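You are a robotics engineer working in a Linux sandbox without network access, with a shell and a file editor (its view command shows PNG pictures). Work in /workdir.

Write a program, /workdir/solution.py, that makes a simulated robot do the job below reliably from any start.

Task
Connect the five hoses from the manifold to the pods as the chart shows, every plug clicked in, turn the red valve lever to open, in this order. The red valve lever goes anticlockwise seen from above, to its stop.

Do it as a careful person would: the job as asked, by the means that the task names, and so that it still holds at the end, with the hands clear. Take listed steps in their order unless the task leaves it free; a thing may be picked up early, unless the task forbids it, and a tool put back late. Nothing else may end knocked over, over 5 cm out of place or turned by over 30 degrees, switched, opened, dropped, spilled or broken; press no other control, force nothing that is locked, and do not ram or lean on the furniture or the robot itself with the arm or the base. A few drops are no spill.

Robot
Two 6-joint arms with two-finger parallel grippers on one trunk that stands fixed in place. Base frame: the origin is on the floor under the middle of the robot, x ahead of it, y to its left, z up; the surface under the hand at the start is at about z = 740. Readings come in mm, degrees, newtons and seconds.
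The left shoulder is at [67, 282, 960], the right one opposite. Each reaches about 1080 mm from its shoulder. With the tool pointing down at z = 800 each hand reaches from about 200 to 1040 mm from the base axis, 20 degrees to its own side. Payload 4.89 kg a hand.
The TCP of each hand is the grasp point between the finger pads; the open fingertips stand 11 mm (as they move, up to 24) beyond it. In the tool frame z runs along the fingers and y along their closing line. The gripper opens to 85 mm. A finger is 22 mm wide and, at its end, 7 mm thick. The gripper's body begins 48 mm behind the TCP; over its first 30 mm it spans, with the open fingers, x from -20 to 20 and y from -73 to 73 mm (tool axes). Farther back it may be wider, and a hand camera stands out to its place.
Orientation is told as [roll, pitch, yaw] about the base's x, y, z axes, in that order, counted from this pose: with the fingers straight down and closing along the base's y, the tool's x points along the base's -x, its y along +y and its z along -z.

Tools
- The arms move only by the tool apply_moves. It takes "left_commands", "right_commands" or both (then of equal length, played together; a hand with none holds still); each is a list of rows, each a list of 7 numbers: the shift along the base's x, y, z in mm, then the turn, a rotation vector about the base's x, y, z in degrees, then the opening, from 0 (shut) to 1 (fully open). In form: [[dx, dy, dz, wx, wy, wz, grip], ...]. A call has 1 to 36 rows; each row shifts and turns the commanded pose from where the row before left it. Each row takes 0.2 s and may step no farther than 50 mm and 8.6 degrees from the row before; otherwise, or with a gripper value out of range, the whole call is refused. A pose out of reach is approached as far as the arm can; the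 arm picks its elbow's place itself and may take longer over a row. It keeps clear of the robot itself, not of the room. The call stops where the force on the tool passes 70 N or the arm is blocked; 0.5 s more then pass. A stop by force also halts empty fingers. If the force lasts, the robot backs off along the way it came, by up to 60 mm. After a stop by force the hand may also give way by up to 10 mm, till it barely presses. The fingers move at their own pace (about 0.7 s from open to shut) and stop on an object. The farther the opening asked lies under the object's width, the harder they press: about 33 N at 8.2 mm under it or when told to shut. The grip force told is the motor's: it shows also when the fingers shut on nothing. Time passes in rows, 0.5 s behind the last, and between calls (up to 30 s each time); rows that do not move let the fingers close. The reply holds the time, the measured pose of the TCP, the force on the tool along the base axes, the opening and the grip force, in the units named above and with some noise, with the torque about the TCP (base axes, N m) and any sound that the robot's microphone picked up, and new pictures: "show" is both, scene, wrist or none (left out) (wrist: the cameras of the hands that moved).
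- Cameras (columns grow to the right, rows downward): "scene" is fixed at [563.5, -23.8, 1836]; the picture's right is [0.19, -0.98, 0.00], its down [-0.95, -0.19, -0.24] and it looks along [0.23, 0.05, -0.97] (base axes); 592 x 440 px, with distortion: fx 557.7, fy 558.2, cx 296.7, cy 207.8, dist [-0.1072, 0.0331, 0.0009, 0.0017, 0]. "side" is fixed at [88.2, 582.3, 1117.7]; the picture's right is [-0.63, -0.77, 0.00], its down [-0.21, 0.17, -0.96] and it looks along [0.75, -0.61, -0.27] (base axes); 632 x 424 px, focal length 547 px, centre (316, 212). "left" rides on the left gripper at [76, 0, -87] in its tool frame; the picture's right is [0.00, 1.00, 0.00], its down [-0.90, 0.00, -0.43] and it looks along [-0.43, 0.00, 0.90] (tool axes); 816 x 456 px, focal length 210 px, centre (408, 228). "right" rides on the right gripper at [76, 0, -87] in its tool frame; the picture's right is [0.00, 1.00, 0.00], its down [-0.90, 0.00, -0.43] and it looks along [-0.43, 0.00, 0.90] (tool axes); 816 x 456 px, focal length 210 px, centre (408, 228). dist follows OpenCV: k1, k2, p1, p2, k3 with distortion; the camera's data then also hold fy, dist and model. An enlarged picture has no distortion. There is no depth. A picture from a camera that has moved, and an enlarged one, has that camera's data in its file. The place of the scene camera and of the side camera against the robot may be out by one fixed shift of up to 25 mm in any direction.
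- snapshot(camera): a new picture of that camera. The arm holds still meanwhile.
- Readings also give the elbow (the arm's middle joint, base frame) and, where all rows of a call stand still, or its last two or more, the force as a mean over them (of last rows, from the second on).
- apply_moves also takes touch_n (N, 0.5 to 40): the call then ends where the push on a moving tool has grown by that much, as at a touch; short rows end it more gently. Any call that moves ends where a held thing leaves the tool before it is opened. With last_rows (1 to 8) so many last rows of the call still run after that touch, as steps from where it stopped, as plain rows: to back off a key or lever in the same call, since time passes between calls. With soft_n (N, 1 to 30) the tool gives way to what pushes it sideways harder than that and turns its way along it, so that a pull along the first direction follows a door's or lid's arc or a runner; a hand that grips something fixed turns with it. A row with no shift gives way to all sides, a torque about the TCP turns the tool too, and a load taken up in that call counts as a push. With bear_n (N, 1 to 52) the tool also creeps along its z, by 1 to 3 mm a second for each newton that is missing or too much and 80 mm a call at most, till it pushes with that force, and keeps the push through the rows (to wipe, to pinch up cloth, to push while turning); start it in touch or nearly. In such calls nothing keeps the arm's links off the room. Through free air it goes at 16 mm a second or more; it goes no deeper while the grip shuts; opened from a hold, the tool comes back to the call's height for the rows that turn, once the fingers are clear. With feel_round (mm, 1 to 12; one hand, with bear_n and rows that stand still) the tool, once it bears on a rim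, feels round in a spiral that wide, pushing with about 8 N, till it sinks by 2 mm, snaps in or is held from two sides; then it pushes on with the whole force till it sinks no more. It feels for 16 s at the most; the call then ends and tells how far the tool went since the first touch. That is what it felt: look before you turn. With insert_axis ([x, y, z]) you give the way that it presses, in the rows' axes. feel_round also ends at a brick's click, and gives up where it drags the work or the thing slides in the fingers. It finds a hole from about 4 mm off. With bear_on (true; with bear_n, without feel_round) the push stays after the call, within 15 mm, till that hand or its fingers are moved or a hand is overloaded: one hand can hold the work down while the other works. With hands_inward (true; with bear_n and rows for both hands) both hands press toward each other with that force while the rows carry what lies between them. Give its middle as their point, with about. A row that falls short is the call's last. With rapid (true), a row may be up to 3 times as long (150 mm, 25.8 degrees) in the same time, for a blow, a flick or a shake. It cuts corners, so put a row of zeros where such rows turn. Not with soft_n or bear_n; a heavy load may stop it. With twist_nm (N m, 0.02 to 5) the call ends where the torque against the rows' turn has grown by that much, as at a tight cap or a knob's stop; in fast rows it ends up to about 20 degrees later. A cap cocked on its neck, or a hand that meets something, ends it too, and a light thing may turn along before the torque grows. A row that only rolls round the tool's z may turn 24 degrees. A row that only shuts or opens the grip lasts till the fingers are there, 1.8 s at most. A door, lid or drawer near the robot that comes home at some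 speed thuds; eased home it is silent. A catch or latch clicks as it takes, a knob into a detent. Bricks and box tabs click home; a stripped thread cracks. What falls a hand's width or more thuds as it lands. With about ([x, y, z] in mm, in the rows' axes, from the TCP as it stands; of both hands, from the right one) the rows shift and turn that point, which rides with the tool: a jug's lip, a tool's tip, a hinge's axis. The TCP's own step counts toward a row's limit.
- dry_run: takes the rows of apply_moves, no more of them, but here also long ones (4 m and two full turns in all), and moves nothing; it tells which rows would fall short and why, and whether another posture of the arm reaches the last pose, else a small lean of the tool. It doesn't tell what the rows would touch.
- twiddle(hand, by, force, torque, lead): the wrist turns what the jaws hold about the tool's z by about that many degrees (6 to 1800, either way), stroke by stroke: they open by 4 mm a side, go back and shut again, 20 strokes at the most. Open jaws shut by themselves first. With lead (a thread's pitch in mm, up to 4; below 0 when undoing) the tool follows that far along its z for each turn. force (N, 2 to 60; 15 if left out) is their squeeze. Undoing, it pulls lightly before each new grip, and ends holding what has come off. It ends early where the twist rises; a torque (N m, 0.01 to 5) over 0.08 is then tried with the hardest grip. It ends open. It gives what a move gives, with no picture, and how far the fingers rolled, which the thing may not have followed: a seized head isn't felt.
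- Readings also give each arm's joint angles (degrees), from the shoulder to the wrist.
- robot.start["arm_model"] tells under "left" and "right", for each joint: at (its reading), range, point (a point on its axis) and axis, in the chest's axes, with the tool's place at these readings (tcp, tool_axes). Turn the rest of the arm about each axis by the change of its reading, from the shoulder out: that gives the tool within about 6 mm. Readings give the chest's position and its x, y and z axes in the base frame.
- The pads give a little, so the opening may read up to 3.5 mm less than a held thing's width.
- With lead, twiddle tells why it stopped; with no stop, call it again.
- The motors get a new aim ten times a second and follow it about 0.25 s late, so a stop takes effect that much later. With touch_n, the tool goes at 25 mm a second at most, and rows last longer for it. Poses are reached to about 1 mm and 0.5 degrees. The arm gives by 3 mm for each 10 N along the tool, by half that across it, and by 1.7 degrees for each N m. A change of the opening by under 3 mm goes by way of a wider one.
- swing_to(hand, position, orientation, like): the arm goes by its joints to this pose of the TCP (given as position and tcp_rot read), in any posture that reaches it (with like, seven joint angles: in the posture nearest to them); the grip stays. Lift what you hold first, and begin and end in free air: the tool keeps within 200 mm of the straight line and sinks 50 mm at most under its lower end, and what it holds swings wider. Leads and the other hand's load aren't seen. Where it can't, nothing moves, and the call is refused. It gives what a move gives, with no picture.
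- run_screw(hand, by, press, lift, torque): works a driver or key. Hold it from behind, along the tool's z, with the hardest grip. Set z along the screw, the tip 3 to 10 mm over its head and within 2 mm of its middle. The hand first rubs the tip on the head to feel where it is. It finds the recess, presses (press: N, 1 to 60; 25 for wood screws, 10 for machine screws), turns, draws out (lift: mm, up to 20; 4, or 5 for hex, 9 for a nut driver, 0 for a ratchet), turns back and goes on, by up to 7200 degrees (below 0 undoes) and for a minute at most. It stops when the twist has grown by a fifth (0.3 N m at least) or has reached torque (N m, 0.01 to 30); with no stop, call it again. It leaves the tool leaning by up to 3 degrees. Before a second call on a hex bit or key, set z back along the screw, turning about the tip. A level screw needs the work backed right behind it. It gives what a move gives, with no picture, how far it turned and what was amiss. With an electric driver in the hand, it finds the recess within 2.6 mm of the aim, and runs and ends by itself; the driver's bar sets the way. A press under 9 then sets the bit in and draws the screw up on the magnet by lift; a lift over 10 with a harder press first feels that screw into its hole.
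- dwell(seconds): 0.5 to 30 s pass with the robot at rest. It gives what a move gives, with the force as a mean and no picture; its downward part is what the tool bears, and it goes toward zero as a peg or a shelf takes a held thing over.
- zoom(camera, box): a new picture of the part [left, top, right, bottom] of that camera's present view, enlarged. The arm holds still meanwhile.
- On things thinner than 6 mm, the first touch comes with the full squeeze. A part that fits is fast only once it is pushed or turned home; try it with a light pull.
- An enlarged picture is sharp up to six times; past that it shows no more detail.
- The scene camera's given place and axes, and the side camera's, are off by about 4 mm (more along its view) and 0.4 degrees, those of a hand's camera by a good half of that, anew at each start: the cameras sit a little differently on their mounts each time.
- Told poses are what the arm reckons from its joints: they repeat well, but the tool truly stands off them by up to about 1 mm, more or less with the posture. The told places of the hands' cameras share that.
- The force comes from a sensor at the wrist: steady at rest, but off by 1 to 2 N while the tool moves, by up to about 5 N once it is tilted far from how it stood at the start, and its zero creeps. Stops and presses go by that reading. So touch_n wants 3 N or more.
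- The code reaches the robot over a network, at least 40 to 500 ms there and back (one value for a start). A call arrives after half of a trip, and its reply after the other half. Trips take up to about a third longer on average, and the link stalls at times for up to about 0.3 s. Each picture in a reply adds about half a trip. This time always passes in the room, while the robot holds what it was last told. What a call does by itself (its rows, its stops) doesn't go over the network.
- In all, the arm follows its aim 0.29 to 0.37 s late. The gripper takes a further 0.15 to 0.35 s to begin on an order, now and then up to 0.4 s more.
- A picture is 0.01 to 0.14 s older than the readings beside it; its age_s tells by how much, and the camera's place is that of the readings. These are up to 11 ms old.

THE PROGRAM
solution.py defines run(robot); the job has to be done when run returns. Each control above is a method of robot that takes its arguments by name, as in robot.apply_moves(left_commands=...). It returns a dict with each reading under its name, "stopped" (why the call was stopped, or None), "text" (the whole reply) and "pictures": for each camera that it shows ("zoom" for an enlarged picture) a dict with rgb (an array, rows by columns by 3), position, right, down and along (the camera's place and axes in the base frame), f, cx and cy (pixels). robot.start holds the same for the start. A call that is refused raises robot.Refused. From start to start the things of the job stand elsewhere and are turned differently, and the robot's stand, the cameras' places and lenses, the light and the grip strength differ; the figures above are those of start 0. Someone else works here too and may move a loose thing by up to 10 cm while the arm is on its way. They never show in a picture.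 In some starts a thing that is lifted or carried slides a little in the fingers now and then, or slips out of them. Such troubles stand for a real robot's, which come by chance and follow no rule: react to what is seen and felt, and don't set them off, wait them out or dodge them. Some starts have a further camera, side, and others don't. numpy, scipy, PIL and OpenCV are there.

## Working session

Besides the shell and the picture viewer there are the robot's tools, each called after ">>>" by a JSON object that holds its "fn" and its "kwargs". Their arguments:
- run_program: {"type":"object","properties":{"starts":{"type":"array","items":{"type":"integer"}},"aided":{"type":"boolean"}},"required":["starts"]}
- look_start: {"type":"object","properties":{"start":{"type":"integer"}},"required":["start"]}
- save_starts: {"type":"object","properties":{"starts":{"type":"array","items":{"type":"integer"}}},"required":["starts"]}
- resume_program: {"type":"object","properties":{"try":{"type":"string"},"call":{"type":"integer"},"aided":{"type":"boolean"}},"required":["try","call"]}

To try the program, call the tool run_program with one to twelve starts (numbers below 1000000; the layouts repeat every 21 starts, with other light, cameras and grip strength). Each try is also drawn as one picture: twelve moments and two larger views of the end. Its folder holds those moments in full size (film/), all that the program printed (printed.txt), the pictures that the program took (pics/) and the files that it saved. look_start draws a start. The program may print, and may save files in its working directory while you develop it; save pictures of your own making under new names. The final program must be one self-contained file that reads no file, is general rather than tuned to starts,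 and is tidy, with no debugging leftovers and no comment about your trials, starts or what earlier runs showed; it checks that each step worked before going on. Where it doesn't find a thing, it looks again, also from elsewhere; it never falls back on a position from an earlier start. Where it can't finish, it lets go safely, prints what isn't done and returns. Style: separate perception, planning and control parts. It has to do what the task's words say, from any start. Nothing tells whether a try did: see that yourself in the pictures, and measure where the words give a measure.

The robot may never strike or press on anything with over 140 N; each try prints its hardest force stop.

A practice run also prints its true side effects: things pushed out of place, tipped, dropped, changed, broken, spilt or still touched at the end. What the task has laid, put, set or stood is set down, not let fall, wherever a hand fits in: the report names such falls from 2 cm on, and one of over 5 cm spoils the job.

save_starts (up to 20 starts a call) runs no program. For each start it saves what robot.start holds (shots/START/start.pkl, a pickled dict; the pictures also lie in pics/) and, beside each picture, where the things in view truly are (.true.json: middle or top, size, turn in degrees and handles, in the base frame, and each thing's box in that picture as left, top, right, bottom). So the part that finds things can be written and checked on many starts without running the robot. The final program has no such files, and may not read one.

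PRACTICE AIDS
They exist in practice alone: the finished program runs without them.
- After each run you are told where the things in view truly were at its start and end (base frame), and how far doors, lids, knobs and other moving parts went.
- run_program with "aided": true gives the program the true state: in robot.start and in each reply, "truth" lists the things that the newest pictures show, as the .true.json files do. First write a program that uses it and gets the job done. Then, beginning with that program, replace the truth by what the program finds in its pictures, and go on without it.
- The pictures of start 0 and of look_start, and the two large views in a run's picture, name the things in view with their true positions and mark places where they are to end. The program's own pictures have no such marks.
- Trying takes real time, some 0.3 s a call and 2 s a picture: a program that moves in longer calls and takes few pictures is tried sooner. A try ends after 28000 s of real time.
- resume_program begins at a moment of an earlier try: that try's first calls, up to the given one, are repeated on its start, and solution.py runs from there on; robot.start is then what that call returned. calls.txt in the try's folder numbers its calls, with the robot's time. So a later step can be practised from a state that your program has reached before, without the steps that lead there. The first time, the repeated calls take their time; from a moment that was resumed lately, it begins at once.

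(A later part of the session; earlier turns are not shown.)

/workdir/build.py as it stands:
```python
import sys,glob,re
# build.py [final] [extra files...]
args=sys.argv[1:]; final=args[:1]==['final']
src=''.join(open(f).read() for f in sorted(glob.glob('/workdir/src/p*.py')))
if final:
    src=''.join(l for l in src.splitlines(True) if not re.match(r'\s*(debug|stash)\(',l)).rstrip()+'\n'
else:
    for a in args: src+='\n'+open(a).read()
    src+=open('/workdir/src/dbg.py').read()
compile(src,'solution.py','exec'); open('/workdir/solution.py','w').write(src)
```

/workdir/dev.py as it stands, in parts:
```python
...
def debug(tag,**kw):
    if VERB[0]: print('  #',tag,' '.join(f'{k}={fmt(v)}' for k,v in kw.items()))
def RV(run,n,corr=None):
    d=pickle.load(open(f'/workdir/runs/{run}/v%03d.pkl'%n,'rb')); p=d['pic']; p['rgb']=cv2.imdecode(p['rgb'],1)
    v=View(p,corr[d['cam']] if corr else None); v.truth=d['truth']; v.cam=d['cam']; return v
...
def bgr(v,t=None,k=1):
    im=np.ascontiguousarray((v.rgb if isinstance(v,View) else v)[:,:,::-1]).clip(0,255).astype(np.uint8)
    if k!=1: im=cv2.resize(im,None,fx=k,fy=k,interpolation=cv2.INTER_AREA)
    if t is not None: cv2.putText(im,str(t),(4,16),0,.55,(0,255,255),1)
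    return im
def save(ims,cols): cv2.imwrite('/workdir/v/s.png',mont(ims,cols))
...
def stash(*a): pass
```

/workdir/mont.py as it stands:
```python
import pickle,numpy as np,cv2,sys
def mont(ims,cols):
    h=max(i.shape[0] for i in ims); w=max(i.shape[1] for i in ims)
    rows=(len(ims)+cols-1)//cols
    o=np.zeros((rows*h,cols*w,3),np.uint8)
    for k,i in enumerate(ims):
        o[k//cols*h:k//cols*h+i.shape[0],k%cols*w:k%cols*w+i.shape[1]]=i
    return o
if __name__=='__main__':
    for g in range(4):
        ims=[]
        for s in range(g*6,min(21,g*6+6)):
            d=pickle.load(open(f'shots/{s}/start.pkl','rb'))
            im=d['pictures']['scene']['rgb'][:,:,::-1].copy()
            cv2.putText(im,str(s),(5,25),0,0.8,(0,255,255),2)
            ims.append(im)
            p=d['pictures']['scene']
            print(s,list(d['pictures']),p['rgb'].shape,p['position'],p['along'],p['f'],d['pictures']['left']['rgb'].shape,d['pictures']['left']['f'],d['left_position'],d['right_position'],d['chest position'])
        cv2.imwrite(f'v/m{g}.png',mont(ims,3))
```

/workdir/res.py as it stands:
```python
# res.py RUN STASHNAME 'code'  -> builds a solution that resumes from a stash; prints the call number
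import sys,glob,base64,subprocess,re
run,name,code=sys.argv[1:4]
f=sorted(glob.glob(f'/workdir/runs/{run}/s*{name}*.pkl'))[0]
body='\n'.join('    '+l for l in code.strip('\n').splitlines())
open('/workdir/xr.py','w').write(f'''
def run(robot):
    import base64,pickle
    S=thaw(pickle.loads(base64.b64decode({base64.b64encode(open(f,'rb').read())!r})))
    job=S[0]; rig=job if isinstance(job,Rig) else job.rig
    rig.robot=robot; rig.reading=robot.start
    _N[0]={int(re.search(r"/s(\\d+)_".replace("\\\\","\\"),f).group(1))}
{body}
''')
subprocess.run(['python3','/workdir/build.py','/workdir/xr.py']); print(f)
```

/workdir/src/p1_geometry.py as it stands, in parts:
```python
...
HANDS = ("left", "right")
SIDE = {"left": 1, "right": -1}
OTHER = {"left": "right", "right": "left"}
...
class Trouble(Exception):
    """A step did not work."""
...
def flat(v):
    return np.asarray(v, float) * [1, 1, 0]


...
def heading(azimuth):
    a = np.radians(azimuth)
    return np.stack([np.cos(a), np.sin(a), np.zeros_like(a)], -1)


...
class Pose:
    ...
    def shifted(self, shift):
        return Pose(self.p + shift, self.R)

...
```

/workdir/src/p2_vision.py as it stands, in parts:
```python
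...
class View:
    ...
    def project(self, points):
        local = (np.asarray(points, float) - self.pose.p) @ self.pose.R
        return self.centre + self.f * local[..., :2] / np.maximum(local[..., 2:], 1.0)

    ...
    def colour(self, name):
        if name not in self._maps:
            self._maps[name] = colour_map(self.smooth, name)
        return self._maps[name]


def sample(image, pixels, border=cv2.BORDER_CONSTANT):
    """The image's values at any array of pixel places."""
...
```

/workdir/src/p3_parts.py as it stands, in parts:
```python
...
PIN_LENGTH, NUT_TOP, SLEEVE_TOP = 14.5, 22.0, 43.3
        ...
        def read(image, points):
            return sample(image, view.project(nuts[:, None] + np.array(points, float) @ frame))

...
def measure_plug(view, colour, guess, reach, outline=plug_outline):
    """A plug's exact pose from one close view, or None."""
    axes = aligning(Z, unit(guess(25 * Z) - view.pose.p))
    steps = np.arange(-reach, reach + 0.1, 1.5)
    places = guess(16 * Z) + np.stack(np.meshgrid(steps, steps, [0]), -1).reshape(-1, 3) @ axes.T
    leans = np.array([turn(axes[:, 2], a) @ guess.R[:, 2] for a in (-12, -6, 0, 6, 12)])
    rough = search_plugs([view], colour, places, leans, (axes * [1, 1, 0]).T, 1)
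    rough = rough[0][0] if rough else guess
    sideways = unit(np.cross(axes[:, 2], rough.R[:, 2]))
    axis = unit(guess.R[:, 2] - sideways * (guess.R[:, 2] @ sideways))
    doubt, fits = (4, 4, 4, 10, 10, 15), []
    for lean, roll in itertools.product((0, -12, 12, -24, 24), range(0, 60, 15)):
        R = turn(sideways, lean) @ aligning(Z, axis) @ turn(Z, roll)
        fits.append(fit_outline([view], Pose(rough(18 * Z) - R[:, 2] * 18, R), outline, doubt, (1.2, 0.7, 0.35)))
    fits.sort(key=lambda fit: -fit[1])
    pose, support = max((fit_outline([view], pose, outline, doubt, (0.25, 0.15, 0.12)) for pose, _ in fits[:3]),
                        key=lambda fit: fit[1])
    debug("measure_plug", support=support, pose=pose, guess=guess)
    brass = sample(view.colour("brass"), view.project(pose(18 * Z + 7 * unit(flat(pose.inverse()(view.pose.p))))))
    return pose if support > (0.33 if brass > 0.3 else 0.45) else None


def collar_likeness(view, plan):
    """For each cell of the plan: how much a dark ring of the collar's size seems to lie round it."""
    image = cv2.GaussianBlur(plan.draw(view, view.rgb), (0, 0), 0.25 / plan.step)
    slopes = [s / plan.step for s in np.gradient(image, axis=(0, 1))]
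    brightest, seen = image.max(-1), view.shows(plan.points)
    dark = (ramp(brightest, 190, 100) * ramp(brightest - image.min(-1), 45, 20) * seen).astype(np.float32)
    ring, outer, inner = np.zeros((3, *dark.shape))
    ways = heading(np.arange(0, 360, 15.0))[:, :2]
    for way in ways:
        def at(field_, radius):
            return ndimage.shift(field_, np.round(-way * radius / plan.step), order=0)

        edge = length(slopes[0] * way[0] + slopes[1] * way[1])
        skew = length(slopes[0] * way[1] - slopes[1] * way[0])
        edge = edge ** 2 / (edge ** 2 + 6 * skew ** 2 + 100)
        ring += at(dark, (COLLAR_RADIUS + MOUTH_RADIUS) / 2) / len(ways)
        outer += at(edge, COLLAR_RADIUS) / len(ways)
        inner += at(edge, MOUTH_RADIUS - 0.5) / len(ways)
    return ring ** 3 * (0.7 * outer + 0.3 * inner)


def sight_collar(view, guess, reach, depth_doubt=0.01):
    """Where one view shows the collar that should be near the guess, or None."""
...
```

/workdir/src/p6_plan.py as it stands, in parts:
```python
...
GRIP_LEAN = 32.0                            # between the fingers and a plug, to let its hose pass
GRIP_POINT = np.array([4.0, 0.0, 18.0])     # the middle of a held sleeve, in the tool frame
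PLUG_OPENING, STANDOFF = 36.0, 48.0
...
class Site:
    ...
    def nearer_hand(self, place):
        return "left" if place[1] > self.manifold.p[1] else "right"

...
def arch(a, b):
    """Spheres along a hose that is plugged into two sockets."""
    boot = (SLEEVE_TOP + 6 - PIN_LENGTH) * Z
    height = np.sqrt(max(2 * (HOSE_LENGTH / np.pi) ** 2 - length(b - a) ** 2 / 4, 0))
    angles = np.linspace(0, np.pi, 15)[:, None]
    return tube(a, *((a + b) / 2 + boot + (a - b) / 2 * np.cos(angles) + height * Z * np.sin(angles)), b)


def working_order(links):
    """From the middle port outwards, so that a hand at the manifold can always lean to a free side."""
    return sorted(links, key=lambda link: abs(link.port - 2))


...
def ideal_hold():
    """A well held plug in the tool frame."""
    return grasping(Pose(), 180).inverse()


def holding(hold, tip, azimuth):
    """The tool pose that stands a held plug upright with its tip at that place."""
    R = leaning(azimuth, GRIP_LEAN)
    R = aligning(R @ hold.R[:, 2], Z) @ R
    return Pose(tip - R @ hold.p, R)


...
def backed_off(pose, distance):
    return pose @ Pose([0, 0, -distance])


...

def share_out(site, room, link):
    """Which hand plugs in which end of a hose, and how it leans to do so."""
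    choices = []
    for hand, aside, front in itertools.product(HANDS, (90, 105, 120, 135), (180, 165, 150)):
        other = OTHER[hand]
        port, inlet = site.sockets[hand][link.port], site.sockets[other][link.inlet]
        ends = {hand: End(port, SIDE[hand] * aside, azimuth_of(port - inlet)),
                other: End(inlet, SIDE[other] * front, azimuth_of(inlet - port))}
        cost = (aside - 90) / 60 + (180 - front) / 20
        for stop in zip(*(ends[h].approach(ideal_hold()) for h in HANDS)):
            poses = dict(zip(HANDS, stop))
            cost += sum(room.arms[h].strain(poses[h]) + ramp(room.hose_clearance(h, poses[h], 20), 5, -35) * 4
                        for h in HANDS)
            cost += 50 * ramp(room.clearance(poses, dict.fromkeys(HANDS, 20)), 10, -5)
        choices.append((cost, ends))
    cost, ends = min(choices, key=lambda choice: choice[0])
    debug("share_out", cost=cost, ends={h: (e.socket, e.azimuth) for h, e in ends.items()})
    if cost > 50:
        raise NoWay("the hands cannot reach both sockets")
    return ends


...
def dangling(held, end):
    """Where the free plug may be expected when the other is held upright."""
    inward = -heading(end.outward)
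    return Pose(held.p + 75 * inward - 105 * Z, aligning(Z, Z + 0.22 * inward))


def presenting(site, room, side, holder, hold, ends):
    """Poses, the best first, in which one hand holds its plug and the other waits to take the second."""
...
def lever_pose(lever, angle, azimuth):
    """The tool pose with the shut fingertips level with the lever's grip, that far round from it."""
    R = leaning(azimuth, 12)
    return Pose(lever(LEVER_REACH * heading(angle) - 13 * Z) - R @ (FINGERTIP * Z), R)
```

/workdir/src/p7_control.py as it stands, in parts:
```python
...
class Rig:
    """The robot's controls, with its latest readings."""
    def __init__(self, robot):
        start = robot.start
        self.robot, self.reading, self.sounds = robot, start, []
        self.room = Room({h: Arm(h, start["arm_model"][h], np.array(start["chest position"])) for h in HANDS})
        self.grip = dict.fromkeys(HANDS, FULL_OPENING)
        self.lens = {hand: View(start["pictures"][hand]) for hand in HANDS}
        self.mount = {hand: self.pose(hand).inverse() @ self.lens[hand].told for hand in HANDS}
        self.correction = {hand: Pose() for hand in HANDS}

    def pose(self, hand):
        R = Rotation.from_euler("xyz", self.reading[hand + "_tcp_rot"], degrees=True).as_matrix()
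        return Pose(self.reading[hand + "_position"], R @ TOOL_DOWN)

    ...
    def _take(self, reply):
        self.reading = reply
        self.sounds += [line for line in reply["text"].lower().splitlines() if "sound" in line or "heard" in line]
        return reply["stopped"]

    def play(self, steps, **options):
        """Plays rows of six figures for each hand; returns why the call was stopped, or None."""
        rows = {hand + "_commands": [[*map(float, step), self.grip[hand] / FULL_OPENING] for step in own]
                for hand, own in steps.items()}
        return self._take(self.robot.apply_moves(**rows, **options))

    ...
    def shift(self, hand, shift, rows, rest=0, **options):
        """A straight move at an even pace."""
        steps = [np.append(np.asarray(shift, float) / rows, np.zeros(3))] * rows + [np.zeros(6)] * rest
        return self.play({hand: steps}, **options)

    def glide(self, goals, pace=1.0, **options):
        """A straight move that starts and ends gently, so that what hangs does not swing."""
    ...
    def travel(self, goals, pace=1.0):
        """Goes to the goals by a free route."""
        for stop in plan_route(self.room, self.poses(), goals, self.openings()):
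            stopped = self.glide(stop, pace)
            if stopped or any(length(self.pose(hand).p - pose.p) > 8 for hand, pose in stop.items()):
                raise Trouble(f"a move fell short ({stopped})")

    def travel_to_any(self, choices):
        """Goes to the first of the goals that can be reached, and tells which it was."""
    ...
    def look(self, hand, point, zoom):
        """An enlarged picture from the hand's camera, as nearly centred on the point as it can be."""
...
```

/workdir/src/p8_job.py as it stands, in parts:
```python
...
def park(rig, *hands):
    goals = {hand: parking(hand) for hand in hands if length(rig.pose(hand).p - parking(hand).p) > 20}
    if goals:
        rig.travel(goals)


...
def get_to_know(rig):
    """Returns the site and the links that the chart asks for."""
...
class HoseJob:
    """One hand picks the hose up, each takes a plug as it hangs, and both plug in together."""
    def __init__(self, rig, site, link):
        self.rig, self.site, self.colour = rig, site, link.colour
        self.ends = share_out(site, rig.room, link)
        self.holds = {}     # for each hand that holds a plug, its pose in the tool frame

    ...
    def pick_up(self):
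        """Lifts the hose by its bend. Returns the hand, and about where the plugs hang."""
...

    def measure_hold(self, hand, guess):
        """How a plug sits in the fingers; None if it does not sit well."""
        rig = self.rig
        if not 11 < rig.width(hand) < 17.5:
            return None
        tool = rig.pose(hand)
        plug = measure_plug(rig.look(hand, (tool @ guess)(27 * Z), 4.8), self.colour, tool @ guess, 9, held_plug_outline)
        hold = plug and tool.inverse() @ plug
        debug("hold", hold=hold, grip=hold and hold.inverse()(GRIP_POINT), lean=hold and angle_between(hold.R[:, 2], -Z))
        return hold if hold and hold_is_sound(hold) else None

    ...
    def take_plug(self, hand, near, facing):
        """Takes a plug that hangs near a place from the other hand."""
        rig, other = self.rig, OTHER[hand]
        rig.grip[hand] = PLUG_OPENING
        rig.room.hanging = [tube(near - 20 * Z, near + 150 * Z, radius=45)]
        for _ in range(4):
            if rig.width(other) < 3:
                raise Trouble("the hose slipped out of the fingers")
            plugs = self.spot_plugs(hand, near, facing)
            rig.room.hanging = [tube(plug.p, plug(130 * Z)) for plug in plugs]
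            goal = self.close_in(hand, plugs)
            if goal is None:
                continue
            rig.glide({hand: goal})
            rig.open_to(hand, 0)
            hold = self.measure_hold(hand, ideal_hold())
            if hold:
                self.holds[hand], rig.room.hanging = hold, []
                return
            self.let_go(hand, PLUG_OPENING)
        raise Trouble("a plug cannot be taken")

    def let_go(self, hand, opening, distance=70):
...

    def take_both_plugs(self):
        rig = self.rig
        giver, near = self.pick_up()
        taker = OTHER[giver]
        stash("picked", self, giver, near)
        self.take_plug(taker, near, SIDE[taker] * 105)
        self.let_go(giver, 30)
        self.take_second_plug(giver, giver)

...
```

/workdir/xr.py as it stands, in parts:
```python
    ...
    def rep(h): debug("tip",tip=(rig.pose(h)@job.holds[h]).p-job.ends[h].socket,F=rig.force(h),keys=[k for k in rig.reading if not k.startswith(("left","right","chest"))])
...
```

View /workdir/v/s.png

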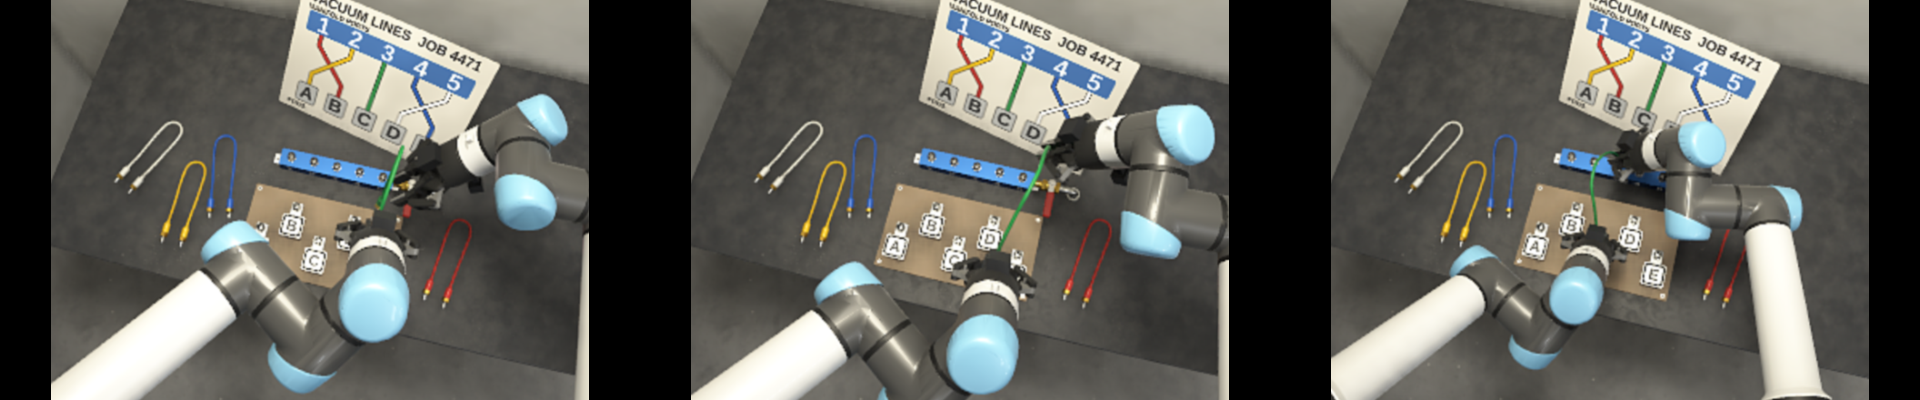

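```bash
cd /workdir && python3 res.py 013_start7 hover '
print(rig.width("right"))
for h in HANDS[::-1]:
    v=rig.look(h,job.ends[h].socket+20*Z,3.7); g=rig.pose(h)@job.holds[h]
    p=measure_plug(v,"green",g,9,held_plug_outline); c=sight_collar(v,job.ends[h].socket,4)
    if p is None: continue
    job.holds[h]=rig.pose(h).inverse()@p
    rig.shift(h,c+2*Z-p.p,2)
def rep(h): debug("tip",tip=(rig.pose(h)@job.holds[h]).p-job.ends[h].socket,F=rig.force(h),keys=[k for k in rig.reading if not k.startswith(("left","right","chest"))])
h="left"
for i in range(14):
    rig.shift(h,-2*Z,1,rest=2); rep(h)
    if rig.force(h)[2]>35: break
rig.look(h,job.ends[h].socket+10*Z,4.5)
for i in range(10):
    rig.shift(h,1.5*Z,1,rest=2); rep(h)
    if rig.force(h)[2]<-8: break
rig.look(h,job.ends[h].socket+10*Z,4.5)
'
```

```text
/workdir/runs/013_start7/s063_hover.pkl
```

>>> {"fn": "resume_program", "kwargs": {"try": "013_start7", "call": 63}}

```text
start 7: the program crashed; ended at 138 s after 1 calls; force stops 0; side effects: vl green hose a is still touched; vl green hose b is still touched; vl green hose is still touched; picture: runs/015_start7/film.png
truly, at the start (base frame, mm): red hose middle [782.0, -290.0, 744.0]; red hose plug middle [684.0, -249.0, 747.0], turned -100.0 degrees; red hose plug middle [675.0, -292.0, 747.0], turned -101.0 degrees; yellow hose middle [776.0, 317.0, 744.0]; yellow hose plug middle [671.0, 339.0, 747.0], turned -90.0 degrees; yellow hose plug middle [671.0, 295.0, 747.0], turned -90.0 degrees; green hose middle [797.0, -365.0, 744.0]; green hose plug middle [691.0, -345.0, 747.0], turned -88.0 degrees; green hose plug middle [694.0, -389.0, 747.0], turned -89.0 degrees; blue hose middle [856.0, 257.0, 744.0]; blue hose plug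 middle [749.0, 256.0, 747.0], turned -78.0 degrees; blue hose plug middle [759.0, 213.0, 747.0], turned -78.0 degrees; white hose middle [863.0, 422.0, 744.0]; white hose plug middle [776.0, 483.0, 747.0], turned -113.0 degrees; white hose plug middle [759.0, 443.0, 747.0], turned -113.0 degrees; red valve lever middle [856.0, -170.0, 785.0], turned to 0.0 degrees (shut 0.0, open 90.0)
truly, at the end (base frame, mm): red hose middle [783.0, -289.0, 744.0]; red hose plug middle [684.0, -249.0, 747.0], turned -100.0 degrees; red hose plug middle [676.0, -292.0, 747.0], turned -101.0 degrees; yellow hose middle [776.0, 317.0, 744.0]; yellow hose plug middle [671.0, 339.0, 747.0], turned -90.0 degrees; yellow hose plug middle [671.0, 295.0, 747.0], turned -90.0 degrees; green hose middle [815.0, 17.0, 909.0]; green hose plug middle [728.0, 1.0, 814.0], turned -7.0 degrees; green hose plug middle [896.0, -19.0, 820.0], turned -26.0 degrees; blue hose middle [856.0, 257.0, 744.0]; blue hose plug middle [749.0, 256.0, 747.0], turned -78.0 degrees; blue hose plug middle [759.0, 213.0, 747.0], turned -78.0 degrees; white hose middle [863.0, 422.0, 744.0]; white hose plug middle [776.0, 483.0, 747.0], turned -113.0 degrees; white hose plug middle [759.0, 443.0, 747.0], turned -113.0 degrees; red valve lever middle [856.0, -170.0, 785.0], turned to 0.0 degrees (shut 0.0, open 90.0)
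truly, parts that move: red valve lever turns from 0 (shut) to 90 (open) degrees: 0 at the start, 0 to 0 on the way, 0 at the end
14.1
real 1 s cpu 1 s
Traceback (most recent call last):
  File "solution.py", line 1570, in run
    try: _run(_Proxy(robot))
         ~~~~^^^^^^^^^^^^^^^
  File "solution.py", line 1514, in run
    rig.shift(h,c+2*Z-p.p,2)
                ~^~~~
TypeError: unsupported operand type(s) for +: 'NoneType' and 'float'
```

```bash
cd /workdir && grep -v zoom runs/015*/log.txt | sed -e 's/apply.*F\[/F[/' -e 's/keys=.time, stopped, text, pictures.//' | cut -c1-200
```

```text
  # measure_plug support=0.36 pose=[900.9 -19.3 797. ]^[-0.11  0.23  0.97] guess=[898.7   0.1 793.8]^[0. 0. 1.]
```

```bash
cd /workdir && sed -i 's/for h in HANDS\[::-1\]:/for h in HANDS[:1]:/' xr.py && cat >> xr.py <<'E'
    rig.play({h:np.zeros((5,6))},bear_n=25,feel_round=4,insert_axis=[0,0,-1]); rep(h)
    rig.look(h,job.ends[h].socket+10*Z,4.5)
E
python3 build.py xr.py
```

```text
(no output)
```

>>> {"fn": "resume_program", "kwargs": {"try": "013_start7", "call": 63}}

```text
start 7: the program ran to its end; ended at 181 s after 30 calls; force stops 0; side effects: vl green hose a is still touched; vl green hose b is still touched; vl green hose is still touched; picture: runs/016_start7/film.png
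truly, at the start (base frame, mm): red hose middle [782.0, -290.0, 744.0]; red hose plug middle [684.0, -249.0, 747.0], turned -100.0 degrees; red hose plug middle [675.0, -292.0, 747.0], turned -101.0 degrees; yellow hose middle [776.0, 317.0, 744.0]; yellow hose plug middle [671.0, 339.0, 747.0], turned -90.0 degrees; yellow hose plug middle [671.0, 295.0, 747.0], turned -90.0 degrees; green hose middle [797.0, -365.0, 744.0]; green hose plug middle [691.0, -345.0, 747.0], turned -88.0 degrees; green hose plug middle [694.0, -389.0, 747.0], turned -89.0 degrees; blue hose middle [856.0, 257.0, 744.0]; blue hose plug middle [749.0, 256.0, 747.0], turned -78.0 degrees; blue hose plug middle [759.0, 213.0, 747.0], turned -78.0 degrees; white hose middle [863.0, 422.0, 744.0]; white hose plug middle [776.0, 483.0, 747.0], turned -113.0 degrees; white hose plug middle [759.0, 443.0, 747.0], turned -113.0 degrees; red valve lever middle [856.0, -170.0, 785.0], turned to 0.0 degrees (shut 0.0, open 90.0)
truly, at the end (base frame, mm): red hose middle [783.0, -289.0, 744.0]; red hose plug middle [684.0, -249.0, 747.0], turned -100.0 degrees; red hose plug middle [676.0, -292.0, 747.0], turned -101.0 degrees; yellow hose middle [776.0, 317.0, 744.0]; yellow hose plug middle [671.0, 339.0, 747.0], turned -90.0 degrees; yellow hose plug middle [671.0, 295.0, 747.0], turned -90.0 degrees; green hose middle [809.0, 16.0, 898.0]; green hose plug middle [728.0, 0.0, 793.0], turned -7.0 degrees; green hose plug middle [896.0, -20.0, 820.0], turned -26.0 degrees; blue hose middle [856.0, 257.0, 744.0]; blue hose plug middle [749.0, 256.0, 747.0], turned -78.0 degrees; blue hose plug middle [759.0, 213.0, 747.0], turned -78.0 degrees; white hose middle [863.0, 422.0, 744.0]; white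 hose plug middle [776.0, 483.0, 747.0], turned -113.0 degrees; white hose plug middle [759.0, 443.0, 747.0], turned -113.0 degrees; red valve lever middle [856.0, -170.0, 785.0], turned to 0.0 degrees (shut 0.0, open 90.0)
truly, parts that move: red valve lever turns from 0 (shut) to 90 (open) degrees: 0 at the start, 0 to 0 on the way, 0 at the end
14.1
real 61 s cpu 1 s
```

```bash
cd /workdir && grep -v zoom runs/016*/log.txt | sed -e 's/apply.*F\[/F[/' -e 's/keys=.time, stopped, text, pictures.//' | cut -c1-300
```

```text
  # measure_plug support=0.71 pose=[729.    0.5 791.4]^[ 0. -0.  1.] guess=[728.5   0.1 791.7]^[ 0. -0.  1.]
65 t139.0 F[1.1, 0.2, -1.0] w14.4/30.4 
66 t140.3 F[1.2, -0.6, -0.9] w14.4/30.4 
  # tip tip=[-0.24 -0.35 -0.27] F=[ 1.2 -0.6 -0.9] keys=[stopped, text, time, pictures]
67 t141.6 F[1.3, 0.0, -0.6] w14.4/30.7 
  # tip tip=[-0.04 -0.25 -2.07] F=[ 1.3  0.  -0.6] keys=[stopped, text, time, pictures]
68 t142.8 F[3.1, 0.3, 1.6] w14.4/30.8 
  # tip tip=[ 0.53  0.02 -3.75] F=[3.1 0.3 1.6] keys=[stopped, text, time, pictures]
69 t144.2 F[1.9, 0.6, 3.2] w14.4/30.9 
  # tip tip=[ 0.63  0.02 -4.35] F=[1.9 0.6 3.2] keys=[stopped, text, time, pictures]
70 t145.4 F[2.2, 0.2, 5.2] w14.4/31.0 
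  # tip tip=[ 0.42 -0.18 -5.44] F=[2.2 0.2 5.2] keys=[stopped, text, time, pictures]
71 t146.8 F[1.5, 0.4, 4.4] w14.4/30.6 
  # tip tip=[ 0.53 -0.08 -8.05] F=[1.5 0.4 4.4] keys=[stopped, text, time, pictures]
72 t148.0 F[1.0, 0.9, 7.5] w14.4/30.9 
  # tip tip=[ 0.72 -0.08 -8.84] F=[1.  0.9 7.5] keys=[stopped, text, time, pictures]
73 t149.3 F[0.5, 1.0, 9.6] w14.4/30.8 
  # tip tip=[ 0.72 -0.07 -9.34] F=[0.5 1.  9.6] keys=[stopped, text, time, pictures]
74 t150.6 F[0.2, 1.6, 12.6] w14.4/30.7 
  # tip tip=[  0.51  -0.17 -10.03] F=[ 0.2  1.6 12.6] keys=[stopped, text, time, pictures]
75 t151.9 F[-0.1, 2.0, 14.5] w14.4/31.2 
  # tip tip=[  0.6   -0.17 -10.52] F=[-0.1  2.  14.5] keys=[stopped, text, time, pictures]
76 t153.2 F[0.9, 1.3, 11.4] w14.4/30.4 heard: snap
  # tip tip=[  0.61   0.03 -14.03] F=[ 0.9  1.3 11.4] keys=[stopped, text, time, heard, pictures]
77 t154.5 F[0.0, 1.9, 15.2] w14.4/31.2 
  # tip tip=[  0.6   -0.15 -14.52] F=[ 0.   1.9 15.2] keys=[stopped, text, time, pictures]
78 t155.8 F[-0.3, 2.5, 17.5] w14.4/31.1 
  # tip tip=[  0.58  -0.15 -14.51] F=[-0.3  2.5 17.5] keys=[stopped, text, time, pictures]
79 t157.1 F[-1.0, 3.0, 20.9] w14.4/30.9 
  # tip tip=[  0.66  -0.15 -14.49] F=[-1.   3.  20.9] keys=[stopped, text, time, pictures]
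81 t158.6 F[-0.5, 3.0, 19.2] w14.4/31.1 
  # tip tip=[  0.57  -0.15 -14.6 ] F=[-0.5  3.  19.2] keys=[stopped, text, time, pictures]
82 t159.9 F[-0.1, 2.8, 17.5] w14.4/30.4 
  # tip tip=[  0.67  -0.15 -14.6 ] F=[-0.1  2.8 17.5] keys=[stopped, text, time, pictures]
83 t161.2 F[0.5, 2.0, 13.7] w14.4/30.7 
  # tip tip=[  0.58  -0.15 -14.61] F=[ 0.5  2.  13.7] keys=[stopped, text, time, pictures]
84 t162.4 F[0.7, 1.8, 11.8] w14.4/31.1 
  # tip tip=[  0.68  -0.15 -14.51] F=[ 0.7  1.8 11.8] keys=[stopped, text, time, pictures]
85 t163.7 F[1.4, 1.1, 8.0] w14.4/31.0 
  # tip tip=[  0.6   -0.15 -14.52] F=[1.4 1.1 8. ] keys=[stopped, text, time, pictures]
86 t165.0 F[1.4, 1.0, 6.5] w14.4/30.8 
  # tip tip=[  0.61  -0.05 -14.53] F=[1.4 1.  6.5] keys=[stopped, text, time, pictures]
87 t166.3 F[1.9, 0.4, 2.5] w14.4/31.2 
  # tip tip=[  0.52  -0.06 -14.54] F=[1.9 0.4 2.5] keys=[stopped, text, time, pictures]
88 t167.6 F[1.2, -0.4, -0.2] w14.4/31.2 
  # tip tip=[  0.53  -0.06 -14.55] F=[ 1.2 -0.4 -0.2] keys=[stopped, text, time, pictures]
89 t168.9 F[0.0, -0.6, -6.7] w14.4/31.4 
  # tip tip=[  0.56  -0.06 -14.47] F=[ 0.  -0.6 -6.7] keys=[stopped, text, time, pictures]
90 t170.2 F[1.6, 0.1, -10.4] w14.4/30.8 
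  # tip tip=[  0.46   0.02 -14.47] F=[  1.6   0.1 -10.4] keys=[stopped, text, time, pictures]
92 t180.9 F[-0.4, 1.8, -1.8] w14.4/30.7 the left tool went since the first touch: [-1.8, -0.4, -0.6] ; stopped in row 5 (left hand): it sank and bears again, or is held from two sides; the commanded pose is now the measured one
  # tip tip=[  1.85   0.16 -14.85] F=[-0.4  1.8 -1.8] keys=[stopped, text, time, the left tool went since the first touch, stopped in row 5 (left hand), pictures]
```

```bash
cd /workdir
python3 - <<'E'
s=open('src/p3_parts.py').read()
old=s[s.index('    brass = sample(view.colour("brass"), view.project(pose(18'):s.index('def collar_likeness')]
s=s.replace(old,'    return pose if support > 0.4 else None\n\n\n')
open('src/p3_parts.py','w').write(s)
s=open('src/p6_plan.py').read()
s=s.replace("np.array([4.0, 0.0, 18.0])","np.array([1.0, 0.0, 19.0])")
s=s.replace("def share_out(site, room, link):","def share_out(site, room, link, giver):")
s=s.replace("cost = (aside - 90) / 60 + (180 - front) / 20","cost = (aside - 90) / 60 + (180 - front) / 20 + 0.6 * (hand == giver)")
open('src/p6_plan.py','w').write(s)
s=open('src/p7_control.py').read()
s=s.replace("self.robot, self.reading, self.sounds = robot, start, []","self.robot, self.reading = robot, start")
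s=s.replace('''        self.sounds += [line for line in reply["text"].lower().splitlines() if "sound" in line or "heard" in line]
''','')
open('src/p7_control.py','w').write(s)
s=open('src/p8_job.py').read()
s=s.replace('''        self.rig, self.site, self.colour = rig, site, link.colour
        self.ends = share_out(site, rig.room, link)
''','''        self.rig, self.site, self.link, self.colour = rig, site, link, link.colour
        self.side = None    # the side of the table where the hose was picked up
        self.ends = {}
''')
old=s[s.index("    def take_both_plugs"):]
new='''    def take_first_plug(self):
        giver, near = self.pick_up()
        taker, self.side = OTHER[giver], giver
        self.ends = share_out(self.site, self.rig.room, self.link, giver)
        stash("picked_" + self.colour, self, giver, near)
        self.take_plug(taker, near, SIDE[taker] * 105)
        self.let_go(giver, 30)

    def take_second_plug(self):
        rig, (holder, hold) = self.rig, *self.holds.items()
        rig.travel_to_any(presenting(self.site, rig.room, self.side, holder, hold, self.ends))
        near = dangling(rig.pose(holder) @ hold, self.ends[holder])(18 * Z)
        self.take_plug(OTHER[holder], near, self.ends[OTHER[holder]].azimuth)

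    def approach(self):
        """Both hands' stops from high over the sockets down to them."""
        return [dict(zip(HANDS, stop)) for stop in zip(*(self.ends[h].approach(self.holds[h]) for h in HANDS))]

    def carry(self):
        """Brings both plugs over their sockets; tells whether both are still in the fingers."""
        rig, stops = self.rig, self.approach()
        away = flat(np.mean([rig.pose(hand).p - stops[0][hand].p for hand in HANDS], 0))
        for stop in [{hand: pose.shifted(away) for hand, pose in stops[0].items()}] + stops:
            if rig.glide(stop):
                raise Trouble("a hand met something on the way to the sockets")

    def aim(self, hand):
        """Lines a plug up with its socket; tells whether it sits well enough in the fingers for that."""
        rig, end = self.rig, self.ends[hand]
        view = rig.look(hand, end.socket + 21 * Z, 3.7)
        hold = self.measure_hold(hand, self.holds[hand], view)
        if hold is None:
            return False
        self.holds[hand] = hold
        collar = sight_collar(view, end.socket, 4)
        debug("aim", collar=collar, socket=end.socket)
        rig.glide({hand: holding(hold, (end.socket if collar is None else collar) + 3 * Z, end.azimuth)})
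        return True

    def depth(self, hand):
        """How far the pin is in its socket."""
        return self.ends[hand].socket[2] - (self.rig.pose(hand) @ self.holds[hand]).p[2]

    def enter(self, hand):
        """Puts the pin into the socket's mouth, feeling for it if need be."""
        rig = self.rig
        rig.shift(hand, -11 * Z, 5, touch_n=5)
        if self.depth(hand) < 2.5:
            rig.play({hand: np.zeros((3, 6))}, bear_n=10, feel_round=4, insert_axis=[0, 0, -1])
        debug("enter", depth=self.depth(hand))
        return self.depth(hand) >= 2.5

    def push_home(self, hand):
        """Pushes the plug in till it clicks, and tries it with a light pull."""
        rig = self.rig
        for force in (21, 30, 38):
            rig.shift(hand, -(16 + force) * Z, 16, touch_n=force)
            clicked, depth = "heard" in rig.reading, self.depth(hand)
            debug("push", clicked=clicked, depth=depth)
            if clicked or depth > PIN_LENGTH - 1.5:
                resisted = rig.shift(hand, 12 * Z, 8, touch_n=7)
                debug("pull", depth=self.depth(hand))
                if resisted and self.depth(hand) > depth - 1.5:
                    return True
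        return False

    def withdraw(self):
        """Lets go of both plugs and leaves the way the hands came."""
        rig, stops = self.rig, self.approach()
        rig.grip.update(dict.fromkeys(HANDS, 24.0))
        rig.play({hand: np.zeros((2, 6)) for hand in HANDS})
        self.holds = {}
        rig.glide({hand: rig.pose(hand).shifted(45 * heading(self.ends[hand].azimuth) + 50 * Z) for hand in HANDS}, 0.7)
        rig.glide({hand: backed_off(rig.pose(hand), 130) for hand in HANDS})
        rig.room.arches.append(arch(*(end.socket for end in self.ends.values())))

    def connect(self):
        self.take_first_plug()
        self.take_second_plug()
        stash("both_" + self.colour, self)
        self.carry()
        for step in (self.aim, self.enter, self.push_home):
            for hand in HANDS:
                if not step(hand):
                    raise Trouble(f"{step.__name__} failed")
        self.withdraw()
        stash("done_" + self.colour, self)


# ======================================================================================
# Control: the valve, and the whole job
# ======================================================================================


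def open_valve(rig, site):
    """Pushes the lever round to its stop with the shut fingertips."""
    hand = site.nearer_hand(site.lever.p)
    park(rig, OTHER[hand])
    azimuth = SIDE[hand] * 110
    rig.grip[hand] = 0.0
    start = lever_pose(site.lever, -27, azimuth)
    rig.travel({hand: start.shifted(60 * Z)})
    rig.glide({hand: start})
    way = [lever_pose(site.lever, angle, azimuth).p for angle in np.linspace(-27, 90, 31)]
    for part in np.array_split(np.diff(way, axis=0), 10):
        if rig.play({hand: np.c_[part, np.zeros_like(part)]}, touch_n=15):
            break
    rig.glide({hand: rig.pose(hand).shifted(-10 * X + 100 * Z)})


def run(robot):
    rig = Rig(robot)
    site, links = get_to_know(rig)
    stash("known", rig, site, links)
    for link in working_order(links):
        HoseJob(rig, site, link).connect()
    open_valve(rig, site)
    park(rig, *HANDS)
'''
s=s.replace(old,new)
s=s.replace('''    def measure_hold(self, hand, guess):''','''    def measure_hold(self, hand, guess, view):''')
s=s.replace("measure_plug(rig.look(hand, (tool @ guess)(27 * Z), 4.8), self.colour","measure_plug(view, self.colour")
s=s.replace("self.measure_hold(hand, ideal_hold())","self.measure_hold(hand, ideal_hold(), rig.look(hand, (goal @ ideal_hold())(27 * Z), 4.8))")
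open('src/p8_job.py','w').write(s)
E
python3 build.py
```

```text
(no output)
```

>>> {"fn": "run_program", "kwargs": {"starts": [7], "aided": true}}

```text
start 7: the program crashed; ended at 223 s after 107 calls; force stops 0; side effects: vl green hose a is still touched; picture: runs/017_start7/film.png
truly, at the start (base frame, mm): red hose middle [782.0, -290.0, 744.0]; red hose plug middle [684.0, -249.0, 747.0], turned -100.0 degrees; red hose plug middle [675.0, -292.0, 747.0], turned -101.0 degrees; yellow hose middle [776.0, 317.0, 744.0]; yellow hose plug middle [671.0, 339.0, 747.0], turned -90.0 degrees; yellow hose plug middle [671.0, 295.0, 747.0], turned -90.0 degrees; green hose middle [797.0, -365.0, 744.0]; green hose plug middle [691.0, -345.0, 747.0], turned -88.0 degrees; green hose plug middle [694.0, -389.0, 747.0], turned -89.0 degrees; blue hose middle [856.0, 257.0, 744.0]; blue hose plug middle [749.0, 256.0, 747.0], turned -78.0 degrees; blue hose plug middle [759.0, 213.0, 747.0], turned -78.0 degrees; white hose middle [863.0, 422.0, 744.0]; white hose plug middle [776.0, 483.0, 747.0], turned -113.0 degrees; white hose plug middle [759.0, 443.0, 747.0], turned -113.0 degrees; red valve lever middle [856.0, -170.0, 785.0], turned to 0.0 degrees (shut 0.0, open 90.0)
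truly, at the end (base frame, mm): red hose middle [782.0, -289.0, 744.0]; red hose plug middle [684.0, -249.0, 747.0], turned -100.0 degrees; red hose plug middle [675.0, -292.0, 747.0], turned -101.0 degrees; yellow hose middle [776.0, 317.0, 744.0]; yellow hose plug middle [671.0, 339.0, 747.0], turned -90.0 degrees; yellow hose plug middle [671.0, 295.0, 747.0], turned -90.0 degrees; green hose middle [697.0, -308.0, 1043.0]; green hose plug middle [734.0, -240.0, 1011.0], turned -116.0 degrees; green hose plug middle [698.0, -308.0, 902.0], turned -121.0 degrees; blue hose middle [856.0, 257.0, 744.0]; blue hose plug middle [749.0, 256.0, 747.0], turned -78.0 degrees; blue hose plug middle [759.0, 213.0, 747.0], turned -78.0 degrees; white hose middle [863.0, 422.0, 744.0]; white hose plug middle [776.0, 483.0, 747.0], turned -113.0 degrees; white hose plug middle [759.0, 443.0, 747.0], turned -113.0 degrees; red valve lever middle [856.0, -170.0, 785.0], turned to 0.0 degrees (shut 0.0, open 90.0)
truly, parts that move: red valve lever turns from 0 (shut) to 90 (open) degrees: 0 at the start, 0 to 0 on the way, 0 at the end
real 216 s cpu 19 s
Traceback (most recent call last):
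  File "solution.py", line 1638, in run
    try: _run(_Proxy(robot))
         ~~~~^^^^^^^^^^^^^^^
  File "solution.py", line 1590, in run
    HoseJob(rig, site, link).connect()
    ~~~~~~~~~~~~~~~~~~~~~~~~~~~~~~~~^^
  File "solution.py", line 1553, in connect
    self.take_second_plug()
    ~~~~~~~~~~~~~~~~~~~~~^^
  File "solution.py", line 1487, in take_second_plug
    self.take_plug(OTHER[holder], near, self.ends[OTHER[holder]].azimuth)
    ~~~~~~~~~~~~~~^^^^^^^^^^^^^^^^^^^^^^^^^^^^^^^^^^^^^^^^^^^^^^^^^^^^^^^
  File "solution.py", line 1468, in take_plug
    raise Trouble("a plug cannot be taken")
<run_path>.Trouble: a plug cannot be taken
```

```bash
cd /workdir && cat > lg.sh <<'E'
#!/bin/bash
# lg.sh RUNNO FROM_PATTERN [N]  : compact log
sed -n "/$2/,\$p" /workdir/runs/$1*/log.txt | sed -e "s/ apply {'[a-z]*_commands': \([0-9]*\)/ {\1/" -e "s/, 'right_commands': [0-9]*//" -e "s/zoom {'camera': '\([a-z]\).*/zoom \1/" -e 's/, /,/g' -e 's/the force on the tool changed by as much as was asked.*/touch/' | head -${3:-400} | cut -c1-${4:-200}
E
chmod +x lg.sh; ./lg.sh 017 '== picked' | grep '#\|zoom' | head -34
```

```text
35 zoom l
37 zoom l
  # spot_plugs near=[ 740.   -300.59  940.47] plugs=[[[ 735.5 -247.1  918.8]^[-0.03 -0.03  1.  ],1.00],[[ 809.9 -330.   925.1]^[-0.16  0.04  0.99],0.96]]
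40 zoom l
  # measure_plug support=0.69 pose=[ 739.3 -236.4  924.5]^[-0.02 -0.13  0.99] guess=[ 735.5 -247.1  918.8]^[-0.03 -0.03  1.  ]
42 zoom l
  # measure_plug support=0.69 pose=[ 741.  -235.1  924.8]^[-0.03 -0.13  0.99] guess=[ 739.3 -236.4  924.5]^[-0.02 -0.13  0.99]
45 zoom l
  # measure_plug support=0.69 pose=[ 739.2 -235.   925. ]^[-0.03 -0.14  0.99] guess=[ 741.2 -235.6  925.2]^[-0.02 -0.14  0.99]
  # hold hold=[19.8  0.2 45.3]^[-0.52 -0.   -0.85] grip=[ 2.23 -0.94 32.23] lean=31.39
50 zoom r
52 zoom r
  # spot_plugs near=[ 655.63 -239.98  902.06] plugs=[[[ 707.3 -305.3  887.4]^[-0.08 -0.16  0.98],0.98]]
55 zoom r
  # measure_plug support=0.67 pose=[ 709.5 -303.2  884.7]^[-0.11 -0.17  0.98] guess=[ 707.3 -305.3  887.4]^[-0.08 -0.16  0.98]
58 zoom r
  # measure_plug support=0.28 pose=[ 704.5 -311.1  887.7]^[-0.06 -0.1   0.99] guess=[ 709.5 -303.7  884.7]^[-0.12 -0.17  0.98]
  # hold hold=None grip=None lean=None
63 zoom r
65 zoom r
  # spot_plugs near=[ 655.63 -239.98  902.06] plugs=[]
67 zoom r
  # spot_plugs near=[ 655.63 -239.98  902.06] plugs=[[[ 705.9 -305.3  882.4]^[-0.05 -0.17  0.98],0.91]]
70 zoom r
  # measure_plug support=0.63 pose=[ 706.1 -304.   883.6]^[-0.13 -0.18  0.98] guess=[ 705.9 -305.3  882.4]^[-0.05 -0.17  0.98]
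73 zoom r
  # measure_plug support=0.31 pose=[ 706.6 -303.5  882.5]^[-0.02  0.17  0.99] guess=[ 706.5 -303.9  883.2]^[-0.13 -0.18  0.98]
  # hold hold=None grip=None lean=None
78 zoom r
80 zoom r
  # spot_plugs near=[ 655.63 -239.98  902.06] plugs=[]
82 zoom r
  # spot_plugs near=[ 655.63 -239.98  902.06] plugs=[[[ 703.5 -302.3  885.4]^[-0.14 -0.18  0.97],0.92]]
85 zoom r
```

```bash
cd /workdir && ./lg.sh 017 '^43 ' 22 | grep -v '#\|zoom'; python3 - <<'E'
from dev import *
save([bgr(RV('017_start7',n),n,.75) for n in (50,52,55,58,63)]+[cv2.imread(sorted(glob.glob('runs/017_start7/film/*'))[-1])],3)
E
```

```text
43 t104.0 {5} L [730.9,-240.4,972.3] [9.4,-31.5,-14.8] F[0.6,-0.9,-1.1] w35.9/0.2 
44 t105.5 {2} L [731.0,-240.6,973.4] [9.4,-31.5,-15.3] F[0.9,0.0,-1.1] w14.4/30.7 
46 t107.5 {2} R [740.1,-300.9,1119.6] [-77.9,-2.3,127.5] F[1.6,-0.6,-1.9] w30.3/0.0 
47 t109.4 {6} R [685.7,-342.6,1134.7] [-77.9,-2.3,127.5] F[1.5,-0.4,-2.5] w30.3/0.1 
48 t115.5 {26} L [732.8,-233.5,1038.4] [-0.5,-31.8,-74.4] F[1.4,1.0,-0.5] w14.4/31.0 | R [550.4,-240.6,1023.7] [-0.4,-44.6,0.3] F[0.4,-0.5,-0.8] w30.3/0.0 
49 t117.6 {7} R [596.2,-215.2,1069.1] [0.2,-44.8,-25.2] F[-0.2,-0.2,0.0] w36.3/0.0 
51 t121.1 {13} R [556.0,-288.7,1044.0] [0.0,-62.3,24.9] F[0.9,-0.3,-1.4] w36.3/0.1 
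53 t124.9 {12} R [618.8,-422.2,1043.6] [-1.6,-42.2,71.1] F[0.7,0.2,-1.6] w36.3/0.1 
54 t127.0 {7} R [687.7,-351.1,969.1] [-1.9,-42.4,71.0] F[0.3,0.2,-0.9] w36.3/0.1 
56 t129.2 {5} R [700.7,-320.4,930.3] [-4.2,-43.5,72.7] F[0.5,0.2,-0.8] w36.3/0.1 
57 t131.0 {2} R [700.7,-320.5,930.4] [-4.2,-43.5,72.7] F[0.9,0.0,-1.1] w14.4/31.0 
```

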